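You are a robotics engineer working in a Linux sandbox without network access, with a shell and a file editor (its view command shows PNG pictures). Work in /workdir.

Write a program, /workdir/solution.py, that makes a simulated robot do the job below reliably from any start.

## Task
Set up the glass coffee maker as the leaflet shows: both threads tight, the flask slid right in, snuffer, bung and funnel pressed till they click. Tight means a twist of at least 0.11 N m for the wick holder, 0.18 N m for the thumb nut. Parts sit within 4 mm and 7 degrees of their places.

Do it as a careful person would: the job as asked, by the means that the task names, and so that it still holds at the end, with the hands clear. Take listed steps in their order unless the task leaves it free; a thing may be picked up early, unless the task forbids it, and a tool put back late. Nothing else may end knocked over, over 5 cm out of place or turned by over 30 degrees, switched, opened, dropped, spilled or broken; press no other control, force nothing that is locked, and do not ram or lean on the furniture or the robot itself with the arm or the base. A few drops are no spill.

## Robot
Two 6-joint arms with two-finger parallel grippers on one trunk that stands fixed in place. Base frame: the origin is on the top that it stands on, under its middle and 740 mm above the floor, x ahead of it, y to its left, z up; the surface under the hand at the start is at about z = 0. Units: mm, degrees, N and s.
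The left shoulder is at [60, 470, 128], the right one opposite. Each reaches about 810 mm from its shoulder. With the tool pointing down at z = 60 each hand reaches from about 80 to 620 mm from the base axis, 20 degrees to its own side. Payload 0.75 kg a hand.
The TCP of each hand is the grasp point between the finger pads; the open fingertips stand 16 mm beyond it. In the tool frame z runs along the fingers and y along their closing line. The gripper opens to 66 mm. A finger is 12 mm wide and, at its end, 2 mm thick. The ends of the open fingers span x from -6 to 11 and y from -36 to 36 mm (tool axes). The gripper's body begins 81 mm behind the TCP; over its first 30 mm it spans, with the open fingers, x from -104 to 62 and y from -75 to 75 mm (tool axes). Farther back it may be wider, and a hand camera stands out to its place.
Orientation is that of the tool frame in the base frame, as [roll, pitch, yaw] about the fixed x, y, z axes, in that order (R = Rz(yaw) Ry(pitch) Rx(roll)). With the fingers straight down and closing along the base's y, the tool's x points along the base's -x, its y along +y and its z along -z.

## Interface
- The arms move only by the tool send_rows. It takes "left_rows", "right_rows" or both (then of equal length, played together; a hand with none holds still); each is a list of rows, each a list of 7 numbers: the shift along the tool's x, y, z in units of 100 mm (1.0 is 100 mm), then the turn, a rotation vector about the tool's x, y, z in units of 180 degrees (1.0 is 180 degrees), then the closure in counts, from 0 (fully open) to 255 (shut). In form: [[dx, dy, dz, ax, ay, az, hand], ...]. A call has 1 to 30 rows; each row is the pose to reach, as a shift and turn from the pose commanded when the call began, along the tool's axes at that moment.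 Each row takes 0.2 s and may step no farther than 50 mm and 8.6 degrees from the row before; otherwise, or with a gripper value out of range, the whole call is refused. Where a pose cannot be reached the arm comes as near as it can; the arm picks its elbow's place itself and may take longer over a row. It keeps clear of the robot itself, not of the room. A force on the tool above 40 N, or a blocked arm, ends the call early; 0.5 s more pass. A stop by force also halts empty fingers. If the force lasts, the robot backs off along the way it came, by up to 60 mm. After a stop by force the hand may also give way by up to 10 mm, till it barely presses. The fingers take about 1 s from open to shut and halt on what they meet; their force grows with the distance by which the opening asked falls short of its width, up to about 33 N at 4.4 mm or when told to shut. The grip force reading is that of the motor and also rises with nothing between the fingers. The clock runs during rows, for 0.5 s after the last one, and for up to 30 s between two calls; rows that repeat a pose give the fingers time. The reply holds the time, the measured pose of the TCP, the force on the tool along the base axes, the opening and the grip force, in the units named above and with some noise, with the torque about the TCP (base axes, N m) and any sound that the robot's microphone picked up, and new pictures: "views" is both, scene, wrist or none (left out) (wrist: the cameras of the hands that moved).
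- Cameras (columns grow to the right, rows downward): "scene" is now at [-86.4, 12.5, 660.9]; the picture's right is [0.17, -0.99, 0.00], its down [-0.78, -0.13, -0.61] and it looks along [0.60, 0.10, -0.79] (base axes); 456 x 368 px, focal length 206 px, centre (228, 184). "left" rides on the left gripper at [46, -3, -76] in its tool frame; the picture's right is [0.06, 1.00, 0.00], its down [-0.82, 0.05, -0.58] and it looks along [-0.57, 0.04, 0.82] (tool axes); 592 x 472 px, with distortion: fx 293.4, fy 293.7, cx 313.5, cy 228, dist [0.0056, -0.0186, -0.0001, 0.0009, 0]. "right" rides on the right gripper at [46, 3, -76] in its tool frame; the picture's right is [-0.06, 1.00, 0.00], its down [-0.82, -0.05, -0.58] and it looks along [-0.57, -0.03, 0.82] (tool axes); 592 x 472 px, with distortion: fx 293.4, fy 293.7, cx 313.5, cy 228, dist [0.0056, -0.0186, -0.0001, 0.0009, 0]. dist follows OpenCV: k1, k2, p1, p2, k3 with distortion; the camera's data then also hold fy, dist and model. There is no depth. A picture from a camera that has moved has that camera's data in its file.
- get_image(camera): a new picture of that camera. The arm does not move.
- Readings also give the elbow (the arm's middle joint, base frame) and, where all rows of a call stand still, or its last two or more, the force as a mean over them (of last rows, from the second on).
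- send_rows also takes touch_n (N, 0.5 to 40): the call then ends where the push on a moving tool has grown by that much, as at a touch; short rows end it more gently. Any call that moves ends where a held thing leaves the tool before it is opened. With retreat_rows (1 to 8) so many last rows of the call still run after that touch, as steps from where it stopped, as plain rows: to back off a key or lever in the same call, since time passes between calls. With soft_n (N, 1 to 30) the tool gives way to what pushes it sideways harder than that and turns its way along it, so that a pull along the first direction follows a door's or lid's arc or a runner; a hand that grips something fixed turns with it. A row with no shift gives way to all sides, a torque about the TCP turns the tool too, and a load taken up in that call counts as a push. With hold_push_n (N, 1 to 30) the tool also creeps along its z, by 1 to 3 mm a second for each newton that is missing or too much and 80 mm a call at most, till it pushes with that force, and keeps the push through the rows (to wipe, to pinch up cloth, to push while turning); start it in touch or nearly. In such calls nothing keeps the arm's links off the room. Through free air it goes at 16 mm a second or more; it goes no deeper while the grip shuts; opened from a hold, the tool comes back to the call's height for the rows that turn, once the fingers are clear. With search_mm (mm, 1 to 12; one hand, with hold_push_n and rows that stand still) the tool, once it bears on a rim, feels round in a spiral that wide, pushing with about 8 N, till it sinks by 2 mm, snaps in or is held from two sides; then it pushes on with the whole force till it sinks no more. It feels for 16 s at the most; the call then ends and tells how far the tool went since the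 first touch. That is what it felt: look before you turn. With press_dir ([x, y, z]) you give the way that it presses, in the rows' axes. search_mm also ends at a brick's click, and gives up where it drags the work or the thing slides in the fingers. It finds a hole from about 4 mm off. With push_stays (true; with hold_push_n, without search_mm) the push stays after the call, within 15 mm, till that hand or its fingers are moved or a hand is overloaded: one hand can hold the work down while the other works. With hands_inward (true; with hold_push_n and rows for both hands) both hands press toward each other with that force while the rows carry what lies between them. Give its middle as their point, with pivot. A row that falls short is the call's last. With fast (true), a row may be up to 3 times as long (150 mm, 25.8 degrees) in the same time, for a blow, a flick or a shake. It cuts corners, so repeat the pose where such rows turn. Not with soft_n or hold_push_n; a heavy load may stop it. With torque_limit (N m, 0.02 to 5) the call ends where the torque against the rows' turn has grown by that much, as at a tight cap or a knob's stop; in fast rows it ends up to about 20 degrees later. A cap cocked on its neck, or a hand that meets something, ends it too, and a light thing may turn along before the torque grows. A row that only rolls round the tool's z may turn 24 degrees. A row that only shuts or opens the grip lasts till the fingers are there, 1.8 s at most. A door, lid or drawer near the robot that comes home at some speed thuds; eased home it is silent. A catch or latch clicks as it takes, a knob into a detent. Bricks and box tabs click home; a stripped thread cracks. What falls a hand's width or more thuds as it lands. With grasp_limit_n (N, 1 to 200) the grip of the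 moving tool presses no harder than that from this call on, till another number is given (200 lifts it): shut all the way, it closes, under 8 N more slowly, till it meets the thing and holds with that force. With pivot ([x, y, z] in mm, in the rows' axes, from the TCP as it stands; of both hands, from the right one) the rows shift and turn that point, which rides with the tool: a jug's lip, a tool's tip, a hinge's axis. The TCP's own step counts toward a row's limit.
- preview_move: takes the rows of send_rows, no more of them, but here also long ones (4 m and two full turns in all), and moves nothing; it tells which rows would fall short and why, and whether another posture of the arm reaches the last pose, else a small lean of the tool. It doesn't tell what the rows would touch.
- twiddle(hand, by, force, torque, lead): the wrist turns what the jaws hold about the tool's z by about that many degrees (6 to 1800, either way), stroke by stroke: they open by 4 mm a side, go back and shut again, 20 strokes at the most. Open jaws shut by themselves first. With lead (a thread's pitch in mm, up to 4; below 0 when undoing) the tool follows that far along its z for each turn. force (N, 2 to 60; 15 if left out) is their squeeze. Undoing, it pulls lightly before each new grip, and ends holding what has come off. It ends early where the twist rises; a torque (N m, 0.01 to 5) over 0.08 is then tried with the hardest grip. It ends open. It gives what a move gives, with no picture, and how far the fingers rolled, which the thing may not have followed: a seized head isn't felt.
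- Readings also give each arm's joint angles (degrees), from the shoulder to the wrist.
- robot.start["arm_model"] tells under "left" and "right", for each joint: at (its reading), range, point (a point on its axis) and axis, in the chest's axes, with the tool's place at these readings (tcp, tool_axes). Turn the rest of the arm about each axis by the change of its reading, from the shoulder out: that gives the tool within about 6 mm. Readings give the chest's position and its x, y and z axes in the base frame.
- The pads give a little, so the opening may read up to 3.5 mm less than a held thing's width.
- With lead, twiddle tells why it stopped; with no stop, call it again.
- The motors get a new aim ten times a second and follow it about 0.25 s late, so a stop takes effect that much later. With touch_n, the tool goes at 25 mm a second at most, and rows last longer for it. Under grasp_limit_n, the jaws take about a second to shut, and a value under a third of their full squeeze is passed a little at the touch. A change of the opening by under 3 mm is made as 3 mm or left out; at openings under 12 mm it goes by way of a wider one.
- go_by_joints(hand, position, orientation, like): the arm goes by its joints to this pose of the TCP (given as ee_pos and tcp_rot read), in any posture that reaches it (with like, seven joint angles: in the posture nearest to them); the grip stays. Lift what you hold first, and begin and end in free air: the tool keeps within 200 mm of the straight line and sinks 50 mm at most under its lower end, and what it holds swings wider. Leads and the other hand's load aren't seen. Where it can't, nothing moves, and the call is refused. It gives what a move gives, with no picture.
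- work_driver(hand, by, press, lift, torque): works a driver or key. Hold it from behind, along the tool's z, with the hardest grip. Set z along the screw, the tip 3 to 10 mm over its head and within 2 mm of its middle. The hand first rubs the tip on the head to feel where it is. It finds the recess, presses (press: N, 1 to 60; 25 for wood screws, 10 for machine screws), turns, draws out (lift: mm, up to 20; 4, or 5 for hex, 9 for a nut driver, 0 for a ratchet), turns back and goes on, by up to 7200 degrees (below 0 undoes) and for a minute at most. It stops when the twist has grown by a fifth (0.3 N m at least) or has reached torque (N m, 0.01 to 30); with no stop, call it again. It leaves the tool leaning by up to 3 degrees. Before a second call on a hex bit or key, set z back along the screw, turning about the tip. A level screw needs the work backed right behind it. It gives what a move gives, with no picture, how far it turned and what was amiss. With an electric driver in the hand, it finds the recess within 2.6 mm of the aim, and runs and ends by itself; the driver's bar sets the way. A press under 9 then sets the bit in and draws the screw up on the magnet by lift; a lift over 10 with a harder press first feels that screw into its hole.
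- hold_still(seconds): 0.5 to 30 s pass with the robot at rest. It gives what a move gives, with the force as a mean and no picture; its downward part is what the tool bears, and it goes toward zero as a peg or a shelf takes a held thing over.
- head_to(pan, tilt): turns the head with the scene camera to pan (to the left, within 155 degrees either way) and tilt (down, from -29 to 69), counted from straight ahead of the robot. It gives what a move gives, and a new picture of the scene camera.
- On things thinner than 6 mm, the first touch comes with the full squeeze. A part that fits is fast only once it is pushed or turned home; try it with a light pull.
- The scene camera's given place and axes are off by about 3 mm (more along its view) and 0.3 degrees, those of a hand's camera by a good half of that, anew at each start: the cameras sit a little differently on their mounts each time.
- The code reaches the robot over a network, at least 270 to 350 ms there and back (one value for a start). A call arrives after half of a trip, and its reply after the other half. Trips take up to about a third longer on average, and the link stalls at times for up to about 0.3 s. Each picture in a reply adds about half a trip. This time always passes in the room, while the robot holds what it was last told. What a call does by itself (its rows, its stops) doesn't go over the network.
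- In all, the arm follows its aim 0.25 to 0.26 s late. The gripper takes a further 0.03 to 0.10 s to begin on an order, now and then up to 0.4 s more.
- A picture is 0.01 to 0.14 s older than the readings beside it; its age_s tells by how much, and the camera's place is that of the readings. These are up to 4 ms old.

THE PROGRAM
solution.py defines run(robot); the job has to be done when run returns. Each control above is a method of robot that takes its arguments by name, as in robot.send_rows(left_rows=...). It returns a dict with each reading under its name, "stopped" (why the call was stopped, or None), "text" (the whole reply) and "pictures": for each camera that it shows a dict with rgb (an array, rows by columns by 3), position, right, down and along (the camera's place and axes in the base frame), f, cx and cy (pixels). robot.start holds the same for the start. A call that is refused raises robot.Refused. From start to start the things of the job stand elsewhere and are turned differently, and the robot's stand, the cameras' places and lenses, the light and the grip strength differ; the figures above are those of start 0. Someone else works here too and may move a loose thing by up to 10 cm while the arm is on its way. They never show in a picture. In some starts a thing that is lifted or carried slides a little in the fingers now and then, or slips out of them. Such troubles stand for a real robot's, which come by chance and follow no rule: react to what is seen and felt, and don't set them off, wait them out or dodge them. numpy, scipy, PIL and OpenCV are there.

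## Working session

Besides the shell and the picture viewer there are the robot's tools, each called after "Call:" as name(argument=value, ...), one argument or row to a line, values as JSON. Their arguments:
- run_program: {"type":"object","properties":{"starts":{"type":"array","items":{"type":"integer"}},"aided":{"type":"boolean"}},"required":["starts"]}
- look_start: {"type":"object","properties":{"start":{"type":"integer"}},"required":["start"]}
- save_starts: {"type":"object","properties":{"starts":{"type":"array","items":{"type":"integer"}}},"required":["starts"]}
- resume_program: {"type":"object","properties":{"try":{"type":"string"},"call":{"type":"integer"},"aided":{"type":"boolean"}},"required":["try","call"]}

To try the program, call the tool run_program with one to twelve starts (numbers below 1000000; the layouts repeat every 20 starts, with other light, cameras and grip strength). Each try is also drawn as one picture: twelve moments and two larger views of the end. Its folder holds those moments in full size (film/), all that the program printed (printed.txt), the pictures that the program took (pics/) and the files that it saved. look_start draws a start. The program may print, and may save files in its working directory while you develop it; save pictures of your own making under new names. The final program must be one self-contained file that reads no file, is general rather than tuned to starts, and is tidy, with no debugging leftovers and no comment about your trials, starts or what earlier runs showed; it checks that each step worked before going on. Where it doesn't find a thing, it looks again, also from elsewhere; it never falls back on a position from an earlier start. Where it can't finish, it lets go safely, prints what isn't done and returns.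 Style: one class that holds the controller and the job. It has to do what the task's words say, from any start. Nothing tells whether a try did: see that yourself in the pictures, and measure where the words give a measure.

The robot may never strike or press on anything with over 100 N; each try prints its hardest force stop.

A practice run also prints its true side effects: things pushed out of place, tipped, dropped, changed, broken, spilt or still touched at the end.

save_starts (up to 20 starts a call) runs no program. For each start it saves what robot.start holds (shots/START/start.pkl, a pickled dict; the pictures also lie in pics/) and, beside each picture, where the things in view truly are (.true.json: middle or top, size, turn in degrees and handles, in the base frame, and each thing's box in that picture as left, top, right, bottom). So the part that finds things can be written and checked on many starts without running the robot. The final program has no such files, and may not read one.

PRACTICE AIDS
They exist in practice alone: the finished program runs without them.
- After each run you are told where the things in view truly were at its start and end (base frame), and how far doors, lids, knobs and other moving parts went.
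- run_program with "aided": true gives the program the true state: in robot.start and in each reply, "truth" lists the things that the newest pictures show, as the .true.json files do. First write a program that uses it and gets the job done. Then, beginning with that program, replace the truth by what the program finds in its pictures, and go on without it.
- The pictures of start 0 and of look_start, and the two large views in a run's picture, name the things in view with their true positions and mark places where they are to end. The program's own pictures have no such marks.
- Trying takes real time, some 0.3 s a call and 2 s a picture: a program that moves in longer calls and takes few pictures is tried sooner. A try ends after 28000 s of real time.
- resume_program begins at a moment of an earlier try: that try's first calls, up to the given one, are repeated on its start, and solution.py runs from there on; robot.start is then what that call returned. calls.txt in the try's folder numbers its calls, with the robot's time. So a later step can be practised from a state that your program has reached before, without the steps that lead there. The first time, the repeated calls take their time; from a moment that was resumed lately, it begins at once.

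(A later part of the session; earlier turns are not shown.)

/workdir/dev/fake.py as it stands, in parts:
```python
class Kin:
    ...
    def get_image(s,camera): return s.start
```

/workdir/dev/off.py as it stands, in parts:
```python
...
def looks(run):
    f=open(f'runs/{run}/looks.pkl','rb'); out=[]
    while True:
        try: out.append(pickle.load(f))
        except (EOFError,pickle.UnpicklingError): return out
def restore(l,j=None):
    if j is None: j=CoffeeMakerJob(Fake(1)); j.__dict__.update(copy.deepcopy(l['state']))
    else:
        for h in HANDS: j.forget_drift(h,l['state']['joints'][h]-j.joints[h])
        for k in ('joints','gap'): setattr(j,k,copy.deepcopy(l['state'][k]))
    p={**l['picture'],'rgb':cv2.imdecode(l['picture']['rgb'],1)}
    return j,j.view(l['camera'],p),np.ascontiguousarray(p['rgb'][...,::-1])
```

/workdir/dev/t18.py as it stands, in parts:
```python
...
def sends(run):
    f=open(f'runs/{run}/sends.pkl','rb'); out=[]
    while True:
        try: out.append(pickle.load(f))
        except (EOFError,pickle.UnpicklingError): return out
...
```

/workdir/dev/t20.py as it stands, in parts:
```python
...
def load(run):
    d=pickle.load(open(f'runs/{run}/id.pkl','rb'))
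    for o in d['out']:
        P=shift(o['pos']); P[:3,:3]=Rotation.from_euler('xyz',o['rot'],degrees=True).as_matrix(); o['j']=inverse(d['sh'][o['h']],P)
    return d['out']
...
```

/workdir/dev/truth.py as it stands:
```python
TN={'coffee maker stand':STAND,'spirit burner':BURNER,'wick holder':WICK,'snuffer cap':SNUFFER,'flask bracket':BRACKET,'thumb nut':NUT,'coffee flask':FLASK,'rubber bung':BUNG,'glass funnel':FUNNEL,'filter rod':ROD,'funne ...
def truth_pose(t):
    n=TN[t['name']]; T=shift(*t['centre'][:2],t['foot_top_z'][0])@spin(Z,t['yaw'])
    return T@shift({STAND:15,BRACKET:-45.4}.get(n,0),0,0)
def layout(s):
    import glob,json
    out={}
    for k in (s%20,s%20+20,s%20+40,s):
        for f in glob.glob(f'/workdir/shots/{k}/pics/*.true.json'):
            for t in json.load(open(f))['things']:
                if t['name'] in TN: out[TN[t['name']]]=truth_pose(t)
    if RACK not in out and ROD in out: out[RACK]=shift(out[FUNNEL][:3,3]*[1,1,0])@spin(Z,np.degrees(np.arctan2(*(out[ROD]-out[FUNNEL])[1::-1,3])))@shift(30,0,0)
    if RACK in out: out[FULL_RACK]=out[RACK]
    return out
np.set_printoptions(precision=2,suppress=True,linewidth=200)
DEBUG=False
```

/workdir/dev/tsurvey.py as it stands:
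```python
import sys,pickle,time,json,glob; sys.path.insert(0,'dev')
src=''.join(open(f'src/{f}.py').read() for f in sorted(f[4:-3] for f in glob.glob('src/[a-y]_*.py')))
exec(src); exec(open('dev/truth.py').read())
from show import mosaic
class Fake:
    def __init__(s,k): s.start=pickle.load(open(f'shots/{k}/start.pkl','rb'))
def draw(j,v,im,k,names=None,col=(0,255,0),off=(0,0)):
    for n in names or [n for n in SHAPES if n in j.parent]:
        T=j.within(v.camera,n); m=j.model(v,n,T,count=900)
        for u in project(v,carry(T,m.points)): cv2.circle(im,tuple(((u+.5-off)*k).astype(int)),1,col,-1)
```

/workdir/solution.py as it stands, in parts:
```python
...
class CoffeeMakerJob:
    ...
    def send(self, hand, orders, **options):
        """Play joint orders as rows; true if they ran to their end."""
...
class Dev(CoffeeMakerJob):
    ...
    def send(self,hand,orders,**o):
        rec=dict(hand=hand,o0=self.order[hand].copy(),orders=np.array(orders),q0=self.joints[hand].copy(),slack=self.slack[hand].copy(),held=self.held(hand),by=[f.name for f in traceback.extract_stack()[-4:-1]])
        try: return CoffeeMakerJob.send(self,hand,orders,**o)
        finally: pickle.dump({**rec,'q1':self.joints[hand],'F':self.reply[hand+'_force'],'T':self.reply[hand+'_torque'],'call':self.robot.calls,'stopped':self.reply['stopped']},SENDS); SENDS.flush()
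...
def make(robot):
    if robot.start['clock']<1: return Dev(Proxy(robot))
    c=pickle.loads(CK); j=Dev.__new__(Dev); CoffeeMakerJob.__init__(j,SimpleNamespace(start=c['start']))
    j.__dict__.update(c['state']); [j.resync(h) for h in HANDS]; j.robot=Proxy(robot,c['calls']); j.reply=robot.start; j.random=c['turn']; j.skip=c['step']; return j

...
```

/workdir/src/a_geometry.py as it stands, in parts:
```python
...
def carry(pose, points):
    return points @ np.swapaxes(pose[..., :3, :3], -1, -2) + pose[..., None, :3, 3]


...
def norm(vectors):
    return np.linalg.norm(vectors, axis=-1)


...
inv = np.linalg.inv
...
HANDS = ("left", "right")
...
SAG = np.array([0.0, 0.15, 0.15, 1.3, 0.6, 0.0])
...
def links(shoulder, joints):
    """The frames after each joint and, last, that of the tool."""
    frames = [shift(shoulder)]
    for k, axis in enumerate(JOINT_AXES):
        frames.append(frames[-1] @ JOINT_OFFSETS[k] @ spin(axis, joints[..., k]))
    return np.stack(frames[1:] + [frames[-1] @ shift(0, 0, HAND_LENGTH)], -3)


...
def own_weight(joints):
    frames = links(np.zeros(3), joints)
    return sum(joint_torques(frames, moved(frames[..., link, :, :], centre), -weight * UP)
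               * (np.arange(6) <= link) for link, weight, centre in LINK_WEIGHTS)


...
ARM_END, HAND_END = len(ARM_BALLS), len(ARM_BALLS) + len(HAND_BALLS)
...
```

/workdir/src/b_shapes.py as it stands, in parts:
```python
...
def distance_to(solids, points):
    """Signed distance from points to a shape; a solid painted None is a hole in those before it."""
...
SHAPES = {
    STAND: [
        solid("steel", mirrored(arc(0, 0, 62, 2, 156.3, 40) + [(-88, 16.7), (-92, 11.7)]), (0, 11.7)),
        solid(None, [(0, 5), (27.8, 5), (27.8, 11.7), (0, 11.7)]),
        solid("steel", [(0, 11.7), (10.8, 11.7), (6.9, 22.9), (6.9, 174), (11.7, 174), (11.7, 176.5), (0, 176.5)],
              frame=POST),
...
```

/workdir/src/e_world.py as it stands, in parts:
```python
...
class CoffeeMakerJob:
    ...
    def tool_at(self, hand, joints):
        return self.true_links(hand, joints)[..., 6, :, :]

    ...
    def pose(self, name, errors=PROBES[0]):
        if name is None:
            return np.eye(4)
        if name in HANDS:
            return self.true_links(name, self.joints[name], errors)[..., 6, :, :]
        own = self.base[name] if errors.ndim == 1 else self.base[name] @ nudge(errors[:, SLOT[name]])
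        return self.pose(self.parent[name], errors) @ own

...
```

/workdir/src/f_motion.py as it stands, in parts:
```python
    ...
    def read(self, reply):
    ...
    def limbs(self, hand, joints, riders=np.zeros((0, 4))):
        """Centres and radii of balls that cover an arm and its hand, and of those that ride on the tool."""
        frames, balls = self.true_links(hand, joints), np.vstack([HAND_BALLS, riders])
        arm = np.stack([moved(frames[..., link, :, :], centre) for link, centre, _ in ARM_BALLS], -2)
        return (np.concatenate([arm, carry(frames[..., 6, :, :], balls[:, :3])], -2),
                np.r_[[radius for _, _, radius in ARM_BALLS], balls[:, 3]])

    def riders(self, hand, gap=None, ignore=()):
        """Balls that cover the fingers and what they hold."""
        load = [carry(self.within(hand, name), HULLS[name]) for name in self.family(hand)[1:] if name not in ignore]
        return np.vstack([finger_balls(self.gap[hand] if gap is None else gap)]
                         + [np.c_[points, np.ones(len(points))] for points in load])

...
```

```bash
cd /workdir && W=200 ./lg 045_start3 1 29 "xxx" | grep -v -E "^ (snuffer|thumb|lid|bung|wick|bracket|burner|filter)"; grep -E "^(26|27|28)\b" runs/045_start3/calls.txt | cut -c1-200; ls runs/045_start3
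```

```text
1 t1 begin/begin l n0 p[396.6 469.5 291.3] F[-0.5 1. -0.8] T[ 0.04 -0.02 0. ] g65.9
2 t4 begin/begin/park l n10 p[384.5 412.5 405.7] F[ 1.1 -0.1 3.1] T[-0.06 0.1 0. ] g65.9
 went left chart[-10. 330. 280. 0. 0. 20.] cost 0 cpu 0.0
3 t8 begin/begin/park r n12 p[ 386.6 -411. 406.7] F[1.8 0.6 1.7] T[-0.04 0.1 -0.06] g65.9
 went right chart[ 10. 330. 280. 0. 0. 20.] cost 0 cpu 0.0
4 LOOK 0 scene <module>/begin/begin
 funnel holderok n232 fit0.61 ev26 chi2 d691 mv[-0.5 1.2 1.7 0.9 -0.2 0.4] 
 funnel ok n345 fit0.60 ev9 chi5 d669 mv[-2.1 7.6 1. 1.7 0.7 -0.1] err[ 1.3 -4.2 -0.6] tilt 0.2/0
 stand ok n208 fit0.72 ev33 chi1 d722 mv[-1.7 -3.8 -4. -0.4 -0.1 0.1] err[ 4.1 -0.6 -1.3] tilt 0.0/0 yaw -0.8
 flask ok n103 fit0.66 ev23 chi0 d783 mv[ 3. 1.4 -4.3 -0. 0.2 0. ] err[ 4.3 -2. -0.5] tilt 0.0/0
 lost ['bracket', 'bung', 'burner', 'flask', 'funnel holder', 'lid', 'snuffer', 'stand', 'thumb nut', 'wick holder'] found ['lid', 'funnel holder', 'funnel', 'filter rod', 'stand', 'bung', 'burner', '
5 LOOK 1 left begin/begin/fit_fingers
6 LOOK 2 right begin/begin/fit_fingers
7 t20 begin/begin/peer l n24 p[284. 102.7 251.1] F[-2.6 3. -3.1] T[-0.03 -0.06 0.09] g65.9
 went left chart[-59. 431. 124. -61. 0. 15.] cost 3 cpu 0.0
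8 LOOK 3 left begin/begin/peer
 stand ok n400 fit0.73 ev39 chi0 d379 mv[10.5 0.1 -1.1 -0.5 -0.7 -1.4] err[ 3.7 0.2 -1.3] tilt 0.0/0 yaw -0.9
 funnel holderok n306 fit0.43 ev21 chi4 d386 mv[ 2.8 -0.8 0.7 0.3 -0.6 -0.3] err[ 6.5 -2.9 -0. ] tilt 0.2/0 yaw -0.4
 funnel ok n153 fit0.52 ev7 chi10 d365 mv[ 1.8 -2.2 -0.7 -0. 0. -0.1] err[ 1.2 -3.7 -1.2] tilt 0.2/0
 lost ['bracket', 'snuffer', 'thumb nut', 'wick holder'] found []
9 t28 begin/begin/park l n24 p[381.6 416.9 406.4] F[-0.6 0.3 -0.5] T[ 0. -0.04 0.01] g65.9
 went left chart[-10. 330. 280. 0. 0. 20.] cost 0 cpu 0.0
10 t35 begin/begin/peer r n29 p[ 343.5 -112.3 248.1] F[-4.3 -5.4 -2.1] T[ 0.07 -0.02 -0.05] g65.9
 went right chart[ 52. 459. 124. 98. 0. 15.] cost 4 cpu 0.0
11 LOOK 4 right begin/begin/peer
 stand ok n400 fit0.68 ev34 chi1 d383 mv[ 0.4 3.9 -2.9 -1.2 -0. 2.9] err[ 3.1 -2.4 -1.3] tilt 0.1/0 yaw -0.5
 funnel ok n400 fit0.51 ev14 chi2 d518 mv[ 1.4 -2.6 0.4 -0.3 -0.6 -0.4] err[-0.1 -4.3 -1.2] tilt 0.1/0
 funnel holderok n400 fit0.54 ev28 chi10 d557 mv[ 5.8 4.2 -3.8 0.2 0.1 0.7] err[ 3.9 -4.3 -0. ] tilt 0.2/0 yaw -0.2
 lost ['bracket', 'snuffer', 'thumb nut', 'wick holder'] found []
=== install burner call 11 t35 wall 35 cpu 9
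12 t43 install/pick/go_over r n23 p[ 341.6 -195.9 92.8] F[-0.8 -0.6 -0.6] T[-0.06 0.1 0.04] g65.9
 went right chart[ 44. 392. -33. 1. 0. 10.] cost 40 cpu 0.0
13 LOOK 5 right <module>/install/pick
 stand ok n146 fit0.48 ev8 chi9 d271 mv[-0. -1. 2.4 -0.1 -0.7 0.9] err[ 3.2 -5.1 -1.3] tilt 0.1/0 yaw -0.0
 lost ['bracket', 'snuffer', 'thumb nut', 'wick holder'] found []
14 t48 install/pick/glide r n8 p[ 343. -193.7 46.4] F[1.2 0.9 0.3] T[-0.03 0.04 -0.05] g65.9
15 LOOK 6 right <module>/install/pick
 lost ['bracket', 'snuffer', 'thumb nut', 'wick holder'] found []
16 t52 install/pick/glide r n5 p[ 344.8 -194.1 30.2] F[0.7 1.7 0.2] T[-0.08 0.07 -0.01] g65.9
17 t54 pick/shut_on/settle r n7 p[ 343.3 -193.4 24.2] F[ 0.4 1.4 -0.3] T[-0.02 0.02 0. ] g65.9
18 t56 pick/shut_on/settle r n7 p[ 344. -194.1 26.1] F[ 1. 0.9 -0.2] T[-0.03 0.03 -0.01] g65.9
19 t59 pick/shut_on/settle r n7 p[ 344.8 -191.9 24.9] F[1.3 0.3 0. ] T[-0.03 0. 0. ] g65.9
20 t61 pick/shut_on/settle r n7 p[ 343.1 -194.7 24.7] F[ 0.9 0.6 -0.8] T[-0.01 0.06 0. ] g65.9
21 t63 pick/shut_on/settle r n7 p[ 343.6 -193.2 25.5] F[-0.1 -0.4 -1.5] T[ 0.01 -0.11 0.03] g65.9
22 t65 install/pick/shut_on/grip r n1 p[ 343.6 -193.2 25.7] F[-0.9 -0.3 0.6] T[ 0.05 -0.07 0.02] g50.8
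23 t68 install/pick/glide r n8 p[ 345. -192.4 62.9] F[ 2.5 0.6 -1.4] T[0.05 0. 0.01] g50.8
24 LOOK 7 right install/pick/check_load
 stand NO n27 fit0.17 ev-1 chi0 d254 mv[ 0.5 -0.2 0.3 0. -0. -0. ] err[ 3.2 -4.5 -1.3] tilt 0.0/0 yaw -0.0
 lost ['bracket', 'snuffer', 'thumb nut', 'wick holder'] found []
25 t77 install/line_up r n26 p[205. -30.7 64.8] F[ 1.3 4.4 -1.1] T[ 0.01 -0.02 0.01] g50.8
 went right chart[ 71. 460. -65. -81. 1. 9.] cost 19 cpu 0.5
26 LOOK 8 right install/line_up/check_load
 stand ok n148 fit0.63 ev16 chi5 d147 mv[ 1.2 -2.8 -0.2 -0.1 0.7 -0.2] err[ 1.1 -2.9 -1.3] tilt 0.1/0 yaw -0.3
 lost ['bracket', 'snuffer', 'thumb nut', 'wick holder'] found ['wick holder']
27 t87 line_up/watch/peer l n26 p[245.1 38. 76.8] F[-1.1 -0.2 -0.3] T[ 0.02 -0.01 0.12] g65.9
 went left chart[-66. 472. -53. -54. 0. 45.] cost 16 cpu 0.2
28 LOOK 9 left line_up/watch/peer
 stand ok n386 fit0.68 ev35 chi6 d191 mv[ 1.6 4.9 1.2 0.3 -0.5 -0.9] err[ 2.5 -3.3 -1.2] tilt 0.0/0 yaw -0.5
 lost ['bracket', 'snuffer', 'thumb nut'] found []
29 t91 install/line_up/glide r n5 p[206.7 -33. 46.6] F[-0.7 -4.5 -0.3] T[ 0.05 -0.01 0.02] g50.8
26 77.3 s get_image
27 86.6 s send_rows
28 87.0 s get_image
calls.txt
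ck_101.pkl
ck_1019.pkl
ck_11.pkl
ck_1126.pkl
ck_150.pkl
ck_248.pkl
ck_314.pkl
ck_352.pkl
ck_401.pkl
ck_561.pkl
ck_592.pkl
ck_62.pkl
ck_734.pkl
ck_875.pkl
film
film.png
log.txt
looks.pkl
pics
printed.txt
sends.pkl
solution.py
```

```bash
cd /workdir && cat dev/off.py; cat > dev/t24.py <<'E'
exec(open('dev/off.py').read())
run,call=sys.argv[1],int(sys.argv[2]); name=globals()[sys.argv[3]]
f=open(f'runs/{run}/sends.pkl','rb'); S=[]
while True:
    try: S.append(pickle.load(f))
    except EOFError: break
s=[s for s in S if s['call']==call][0]; L=[l for l in looks(run) if l['call']<call][-1]
j=restore(L); j=j[0] if isinstance(j,tuple) else j
h=s['hand']; print(j.pose(name)[:3,3])
for o in s['orders']:
    q=o+SAG*own_weight(o)
    c,r=j.limbs(h,q,j.riders(h)); d=distance_to(SHAPES[name],carry(inv(j.pose(name)),c))-r
    print(j.tool_at(h,q)[:3,3].round(),q.round(),d.argmin(),d.min().round(),c[d.argmin()].round())
print(ARM_END,HAND_END)
E
python3 dev/t24.py 045_start3 27 FLASK
```

```text
exec(open('dev/tsurvey.py').read())
import copy
def looks(run):
    f=open(f'runs/{run}/looks.pkl','rb'); out=[]
    while True:
        try: out.append(pickle.load(f))
        except (EOFError,pickle.UnpicklingError): return out
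def restore(l,j=None):
    if j is None: j=CoffeeMakerJob(Fake(1)); j.__dict__.update(copy.deepcopy(l['state']))
    else:
        for h in HANDS: j.forget_drift(h,l['state']['joints'][h]-j.joints[h])
        for k in ('joints','gap'): setattr(j,k,copy.deepcopy(l['state'][k]))
    p={**l['picture'],'rgb':cv2.imdecode(l['picture']['rgb'],1)}
    return j,j.view(l['camera'],p),np.ascontiguousarray(p['rgb'][...,::-1])
[289.54 190.02   0.01]
[386. 402. 400.] [-11. -11.  70.  -0. 102.   4.] 68 310.0 [376. 369. 385.]
[390. 385. 383.] [-13. -11.  74.  -1.  97.   7.] 68 289.0 [378. 354. 367.]
[393. 368. 366.] [-15. -12.  79.  -3.  93.  11.] 68 267.0 [378. 338. 350.]
[396. 351. 349.] [-16. -12.  82.  -5.  89.  15.] 68 245.0 [378. 322. 333.]
[401. 332. 325.] [-18. -10.  86.  -6.  85.  19.] 68 218.0 [380. 305. 309.]
[401. 313. 307.] [-20. -10.  89.  -8.  82.  23.] 68 196.0 [378. 289. 292.]
[400. 295. 290.] [-22.  -9.  91. -10.  78.  28.] 68 174.0 [375. 272. 275.]
[399. 276. 273.] [-23.  -8.  94. -12.  75.  32.] 68 153.0 [371. 256. 257.]
[396. 257. 256.] [-25.  -6.  96. -14.  72.  37.] 68 131.0 [367. 240. 240.]
[392. 238. 238.] [-27.  -5.  97. -16.  70.  42.] 68 110.0 [361. 224. 223.]
[387. 219. 221.] [-29.  -3.  99. -18.  67.  47.] 68 90.0 [355. 207. 206.]
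[381. 199. 204.] [-31.  -1.  99. -20.  65.  52.] 68 71.0 [348. 191. 189.]
[375. 180. 187.] [-33.   2. 100. -22.  63.  58.] 68 53.0 [341. 175. 171.]
[366. 161. 169.] [-35.   4. 100. -25.  62.  63.] 68 38.0 [332. 159. 154.]
[360. 140. 157.] [-37.   7. 100. -27.  61.  68.] 70 36.0 [325. 149. 152.]
[350. 121. 139.] [-39.  10.  99. -29.  60.  74.] 72 29.0 [315. 147. 150.]
[338. 102. 122.] [-41.  13.  98. -31.  59.  79.] 74 25.0 [306. 150. 155.]
[326.  84. 105.] [-44.  17.  97. -33.  59.  84.] 75 23.0 [297. 143. 157.]
[312.  66.  87.] [-46.  20.  96. -34.  59.  88.] 75 25.0 [290. 128. 139.]
[292.  57.  76.] [-47.  21.  98. -39.  58.  93.] 43 25.0 [266. 139. 152.]
[275.  48.  81.] [-48.  20. 101. -46.  56.  99.] 19 30.0 [317. 125. 114.]
[262.  43.  79.] [-49.  20. 103. -51.  55. 103.] 19 31.0 [306. 120. 107.]
[253.  40.  69.] [-49.  21. 104. -54.  55. 106.] 23 25.0 [299. 117. 163.]
[249.  38.  68.] [-49.  21. 105. -56.  54. 107.] 23 23.0 [296. 117. 160.]
[249.  38.  68.] [-49.  21. 105. -56.  54. 107.] 23 23.0 [296. 117. 160.]
[253.  38.  74.] [-49.  20. 105. -56.  54. 107.] 23 27.0 [299. 118. 166.]
19 44
```

View /workdir/runs/045_start3/film.png

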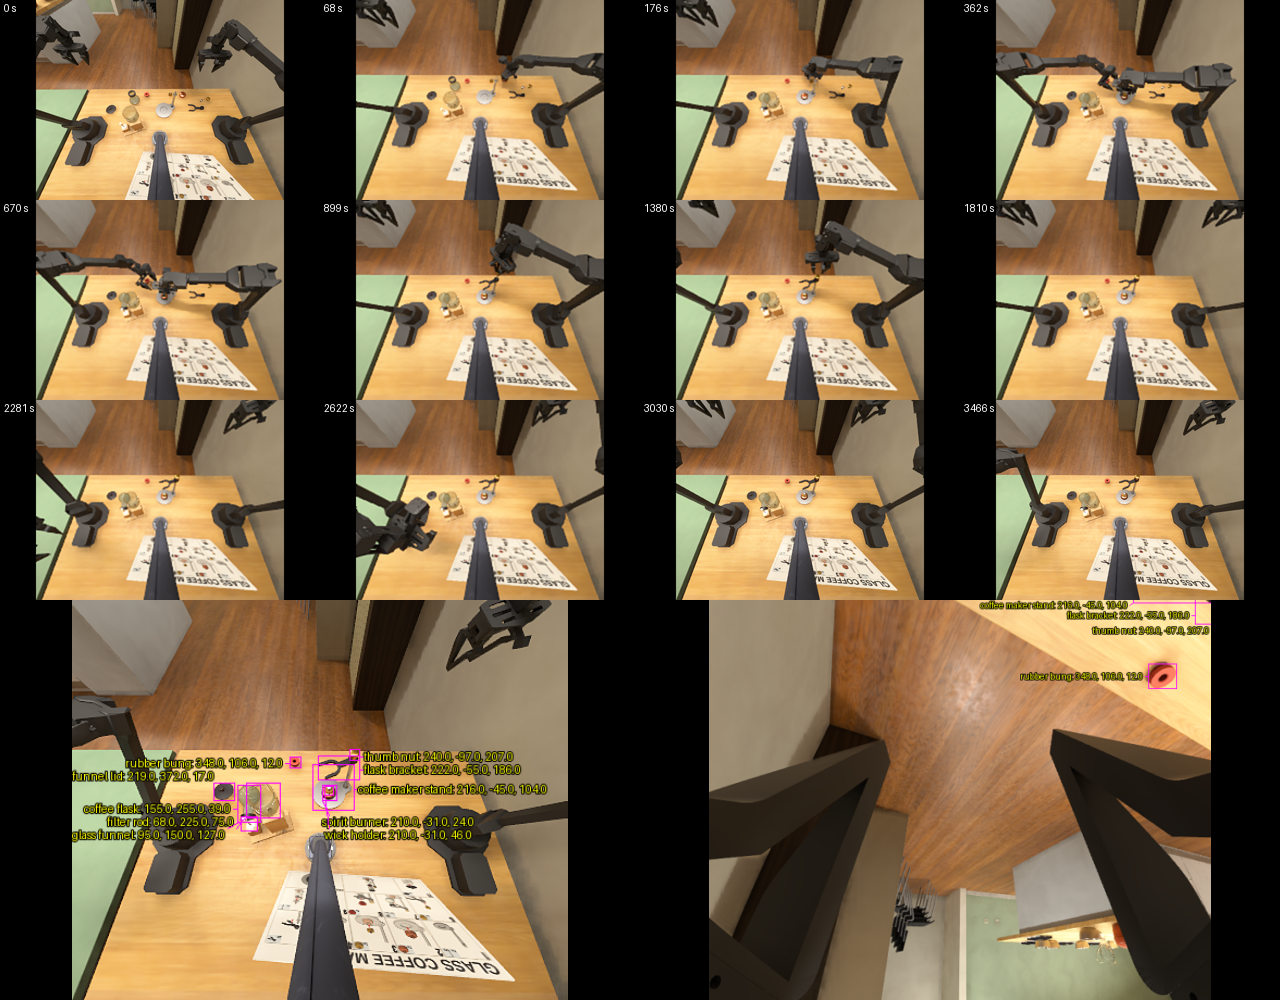

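```bash
cd /workdir && cat > dev/t25.py <<'E'
exec(open('dev/off.py').read())
# t25 RUNS : things that moved between looks without being held
import glob
for run in sys.argv[1:]:
    try: L=looks(run)
    except Exception as e: continue
    last={}; out=[]
    for l in L:
        for t in l['truth'] or []:
            n=TN.get(t['name'])
            if not n: continue
            c=np.array(t['centre'])
            if n in last and norm(c-last[n][0])>12 and l['state']['parent'].get(n) is None and last[n][2] is None:
                tips={h:links(l['state']['shoulder'][h],l['state']['joints'][h])[6,:3,3] for h in HANDS}
                out.append(f"   {n} {last[n][1]}->{l['call']} {last[n][0].round()} -> {c.round()} d{norm(c-last[n][0]):.0f} tilt {t['tilt']:.0f} hand {min(norm(p-last[n][0]) for p in tips.values()):.0f}")
            last[n]=c,l['call'],l['state']['parent'].get(n)
    print(run,len(L)); print('\n'.join(out))
E
python3 dev/t25.py $(ls runs | grep -E '^0(3[4-9]|4[0-5])')
```

```text
036_start1 0

036_start17 0

036_start20 0

036_start9 0

037_start1 17

037_start17 4

037_start20 17
   stand 4->6 [453.  55. 104.] -> [469. 132. 104.] d79 tilt 0 hand 129
037_start9 17

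038_start1 39
   stand 8->11 [221. -12. 104.] -> [149.   1. 104.] d73 tilt 0 hand 205
038_start17 47

038_start9 43

039_start1 128

039_start17 141
   snuffer 201->203 [ 15. 208.   9.] -> [ 54. 116.   9.] d100 tilt 0 hand 32
039_start3 141
   snuffer 209->211 [ 292. -339.    9.] -> [ 334. -370.    9.] d52 tilt 0 hand 33
039_start5 144

039_start6 150
   thumb nut 316->318 [ 274. -389.   12.] -> [ 290. -291.   12.] d99 tilt 0 hand 32
039_start9 94
   snuffer 41->202 [ 369. -272.    9.] -> [ 274. -299.    9.] d99 tilt 0 hand 186
040_start1 0

041_start1 121

042_start1 57

043_start1 0

044_start1 52

045_start13 121

045_start14 186

045_start17 224
   burner 11->14 [-26. 125.  18.] -> [ -9. 166.  18.] d44 tilt 0 hand 78
045_start3 319
   flask 26->28 [287. 195.  63.] -> [155. 255.  39.] d147 tilt 92 hand 163
045_start5 182

045_start8 155
```

```bash
cd /workdir && cat > dev/m4.py <<'E'
def run(robot):
    import base64,zlib
    orders,o0=pickle.loads(base64.b64decode(ORD))
    j=make(robot); j.order['left']=o0
    for a,b in ((0,9),(9,12),(12,14),(14,16),(16,18),(18,20),(20,22),(22,26)):
        j.send('left',orders[a:b]); r=robot.get_image(camera='scene')
        print(b,j.reply['left_ee_pos'],j.reply['left_force'],[(t['centre'],t['tilt']) for t in r['truth'] if t['name']=='coffee flask'])
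E
./rs 045_start3 11 m4; python3 - <<'E'
import pickle,base64
f=open('runs/045_start3/sends.pkl','rb')
while True:
    s=pickle.load(f)
    if s['call']==27: break
open('solution.py','a').write(f"\nORD={base64.b64encode(pickle.dumps((s['orders'],s['o0'])))!r}\n")
E
```

```text
(no output)
```

Call:
resume_program(
  try="045_start3",
  call=25,
  aided=true,
)

```text
start 3: the program ran to its end; ended at 94 s after 16 calls; force stops 0; side effects: coffee burner is still touched; picture: runs/048_start3/film.png
truly, at the start (base frame, mm): coffee maker stand middle [216.0, -45.0, 104.0], turned 115.0 degrees; spirit burner middle [346.0, -193.0, 18.0], turned 116.0 degrees; flask bracket middle [227.0, -281.0, 10.0], turned 87.0 degrees; coffee flask middle [287.0, 195.0, 63.0], turned 103.0 degrees; filter rod middle [69.0, 225.0, 75.0], turned 109.0 degrees; funnel lid middle [219.0, 372.0, 17.0], turned 122.0 degrees; wick holder middle [356.0, -92.0, 14.0], turned 65.0 degrees; snuffer cap middle [292.0, -339.0, 9.0], turned 91.0 degrees; thumb nut middle [304.0, -394.0, 12.0], turned 92.0 degrees; rubber bung middle [348.0, 106.0, 12.0], turned 98.0 degrees; glass funnel middle [96.0, 150.0, 127.0], turned 109.0 degrees
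truly, at the end (base frame, mm): coffee maker stand middle [216.0, -45.0, 104.0], turned 115.0 degrees; spirit burner middle [208.0, -34.0, 59.0], turned 61.0 degrees; flask bracket middle [227.0, -281.0, 10.0], turned 87.0 degrees; coffee flask middle [155.0, 255.0, 39.0], turned -75.0 degrees; filter rod middle [68.0, 225.0, 75.0], turned 110.0 degrees; funnel lid middle [219.0, 372.0, 17.0], turned 122.0 degrees; wick holder middle [356.0, -92.0, 14.0], turned 65.0 degrees; thumb nut middle [304.0, -394.0, 12.0], turned 92.0 degrees; rubber bung middle [348.0, 106.0, 12.0], turned 98.0 degrees; glass funnel middle [95.0, 150.0, 127.0], turned 110.0 degrees; funnel holder middle [81.0, 177.0, 65.0], turned 110.0 degrees; leaflet middle [-174.0, -102.0, 133.0], turned 87.0 degrees
9 [389.6, 264.4, 257.9] [0.9, 0.3, 1.9] [([287.0, 195.0, 63.0], 0)]
12 [377.9, 202.1, 210.1] [0.3, -1.1, 2.3] [([287.0, 195.0, 63.0], 0)]
14 [362.6, 165.4, 177.2] [0.4, -0.4, 1.9] [([287.0, 195.0, 63.0], 0)]
16 [343.5, 127.0, 141.1] [-3.1, 3.1, -0.1] [([157.0, 230.0, 39.0], 91)]
18 [317.1, 89.4, 106.1] [-3.1, 3.4, 0.1] [([155.0, 255.0, 39.0], 92)]
20 [288.6, 59.2, 83.7] [0.3, 0.1, 1.3] [([155.0, 255.0, 39.0], 92)]
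22 [257.8, 43.9, 78.9] [3.0, -3.8, -0.1] [([155.0, 255.0, 39.0], 92)]
26 [246.6, 40.8, 76.5] [-1.4, 1.7, -1.0] [([155.0, 255.0, 39.0], 92)]
```

```bash
cd /workdir && ls runs/048_start3/pics | head -30; python3 - <<'E'
import cv2,glob,numpy as np
fs=sorted(glob.glob('runs/048_start3/pics/*scene.png'))
print(fs)
ims=[cv2.resize(cv2.imread(f)[40:230,40:260],None,fx=2.8,fy=2.8,interpolation=cv2.INTER_CUBIC) for f in fs[-7:-3]]
cv2.imwrite('pics/a.png',np.vstack([np.hstack(ims[:2]),np.hstack(ims[2:])]))
E
```

```text
039_scene.json
039_scene.png
041_scene.json
041_scene.png
043_scene.json
043_scene.png
045_scene.json
045_scene.png
047_scene.json
047_scene.png
049_scene.json
049_scene.png
051_scene.json
051_scene.png
053_scene.json
053_scene.png
['runs/048_start3/pics/039_scene.png', 'runs/048_start3/pics/041_scene.png', 'runs/048_start3/pics/043_scene.png', 'runs/048_start3/pics/045_scene.png', 'runs/048_start3/pics/047_scene.png', 'runs/048_start3/pics/049_scene.png', 'runs/048_start3/pics/051_scene.png', 'runs/048_start3/pics/053_scene.png']
```

View /workdir/pics/a.png

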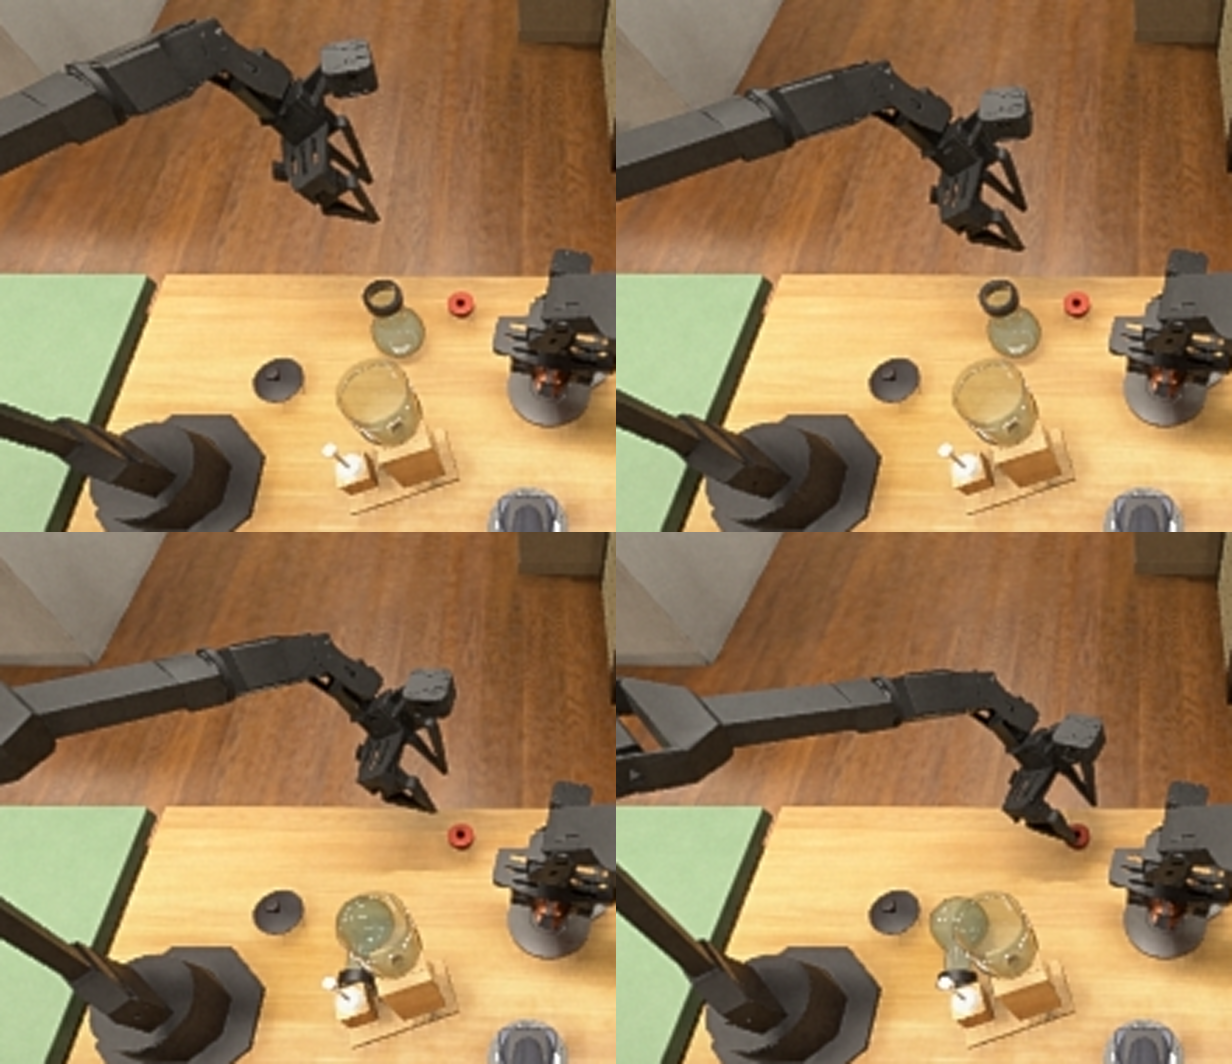

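```bash
cd /workdir
for s in 5 14 17; do grep '^===' runs/045_start$s/log.txt | tail -1; done; grep -h '~' runs/045_start*/log.txt | sed -E 's/[0-9.]+/N/g' | sort | uniq -c | sort -rn | head; grep '^===' runs/045_start14/log.txt | cut -c5-; cat dev/fake.py dev/t12.py
```

```text
=== push_in flask call 798 t1932 wall 1487 cpu 261
=== push_in flask call 867 t1938 wall 1454 cpu 232
=== push_in flask call 923 t2076 wall 1716 cpu 247
     13    ~ heard: snap
      1    ~ right hand out of reach, approached as far as the arm can: row N (row N: the arm would meet the robot's body; short by N mm and N degrees)
install burner call 11 t33 wall 35 cpu 11
install burner call 48 t126 wall 121 cpu 30
install wick holder call 72 t187 wall 176 cpu 44
install wick holder call 103 t260 wall 235 cpu 55
screw wick holder call 135 t340 wall 301 cpu 68
install snuffer call 310 t675 wall 493 cpu 86
install bracket call 362 t797 wall 586 cpu 102
install thumb nut call 401 t880 wall 644 cpu 110
install thumb nut call 404 t886 wall 648 cpu 111
screw thumb nut call 441 t961 wall 706 cpu 122
install flask call 602 t1371 wall 959 cpu 141
push_in flask call 643 t1460 wall 1028 cpu 155
install bung call 643 t1460 wall 1028 cpu 155
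push_in flask call 696 t1580 wall 1141 cpu 177
install funnel call 696 t1580 wall 1141 cpu 177
install funnel call 729 t1650 wall 1205 cpu 188
install funnel call 743 t1681 wall 1246 cpu 196
push_in flask call 784 t1760 wall 1325 cpu 205
install filter rod call 784 t1760 wall 1325 cpu 205
install filter rod call 787 t1767 wall 1332 cpu 207
push_in flask call 831 t1859 wall 1396 cpu 217
install lid call 831 t1859 wall 1396 cpu 217
push_in flask call 867 t1938 wall 1454 cpu 232
class Kin:
    """perfect kinematic robot, no pictures but the start's"""
    def __init__(s,k):
        s.start=pickle.load(open(f'shots/{k}/start.pkl','rb')); s.r=dict(s.start); s.r['stopped']=None; s.r['text']=''; s.rows=0; s.calls=0; s.width={}
        s.sh={'left':np.array([60.,470,128]),'right':np.array([60.,-470,128])}; s.q={}; s.cmd={}
        for h in HANDS:
            T=shift(s.r[h+'_ee_pos']); T[:3,:3]=Rotation.from_euler('xyz',s.r[h+'_tcp_rot'],degrees=True).as_matrix()
            s.q[h]=inverse(s.sh[h],T); s.cmd[h]=links(s.sh[h],s.q[h]-SAG*own_weight(s.q[h]))[6]
    def send_rows(s,**a):
        s.calls+=1
        for h in HANDS:
            if h+'_rows' in a:
                R=np.array(a[h+'_rows']); s.rows+=len(R); T=s.cmd[h]@nudge(R[:,:6]*np.repeat([100,180],3)); s.cmd[h]=T[-1]
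                for q in inverse(s.sh[h],T):
                    q=q+SAG*own_weight(q+SAG*own_weight(q)); assert np.abs(q-s.q[h]).max()<25,(q,s.q[h]); s.q[h]=np.clip(s.q[h],q-FRICTION,q+FRICTION)
                T=links(s.sh[h],s.q[h])[6]; s.r[h+'_ee_pos']=T[:3,3]; s.r[h+'_tcp_rot']=Rotation.from_matrix(T[:3,:3]).as_euler('xyz',degrees=True); s.r[h+'_finger_gap']=max(66*(1-R[-1,6]/255),s.width.get(h,0))
        s.r['clock']=s.rows*.2+s.calls*.85
        return dict(s.r)
    def head_to(s,**a): return dict(s.r)
    def get_image(s,camera): return s.start
exec(open('dev/t11.py').read().split("if __name__")[0])
def why(j,h,P,**kw):
    q=j.solve(h,P); jr=joint_room(q).min(-1); room=j.clearance(h,q.reshape(-1,6),**kw).reshape(*q.shape[:2],-1); cl=room.min((1,2))
    b=np.argmax(np.minimum(jr,2)*3+cl); return f"jr{jr[b]:.0f} cl{cl[b]:.1f} ball{np.unravel_index(room[b].argmin(),room[b].shape)} t{chart(j.shoulder[h],P[b,0])[5]:.0f}".replace('np.int64','')
for k,name in eval(sys.argv[1]):
    r,j=setup(k)
    for n in STEPS:
        if n==name: break
        j.put(n,STEPS[n].base,STEPS[n].seat,np.ones(6))
    print('layout',k,name,j.pose(name)[:3,3],heading_of(j.pose(name)).round(),'stand',j.pose(STAND)[:3,3],heading_of(j.pose(STAND)).round(),'leaf',[round(-beyond(j.leaflet,j.pose(n)[:3,3])) for n in(name,STAND)])
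    G=np.vstack([g for _,g in grasps_of(name)]); st=STEPS[name]
    for h in HANDS:
        print(' ',h,'pick',why(j,h,backed((j.pose(name)@G)[:,None],[0,25,70]),riders=finger_balls(min(st.width+24,66)),partner=[]),'| place',why(j,h,j.pose(st.base)@shift(approach(name))@st.seat@G[:,None],riders=finger_balls(loose_gap(name)),partner=[],ignore=[name]))
```

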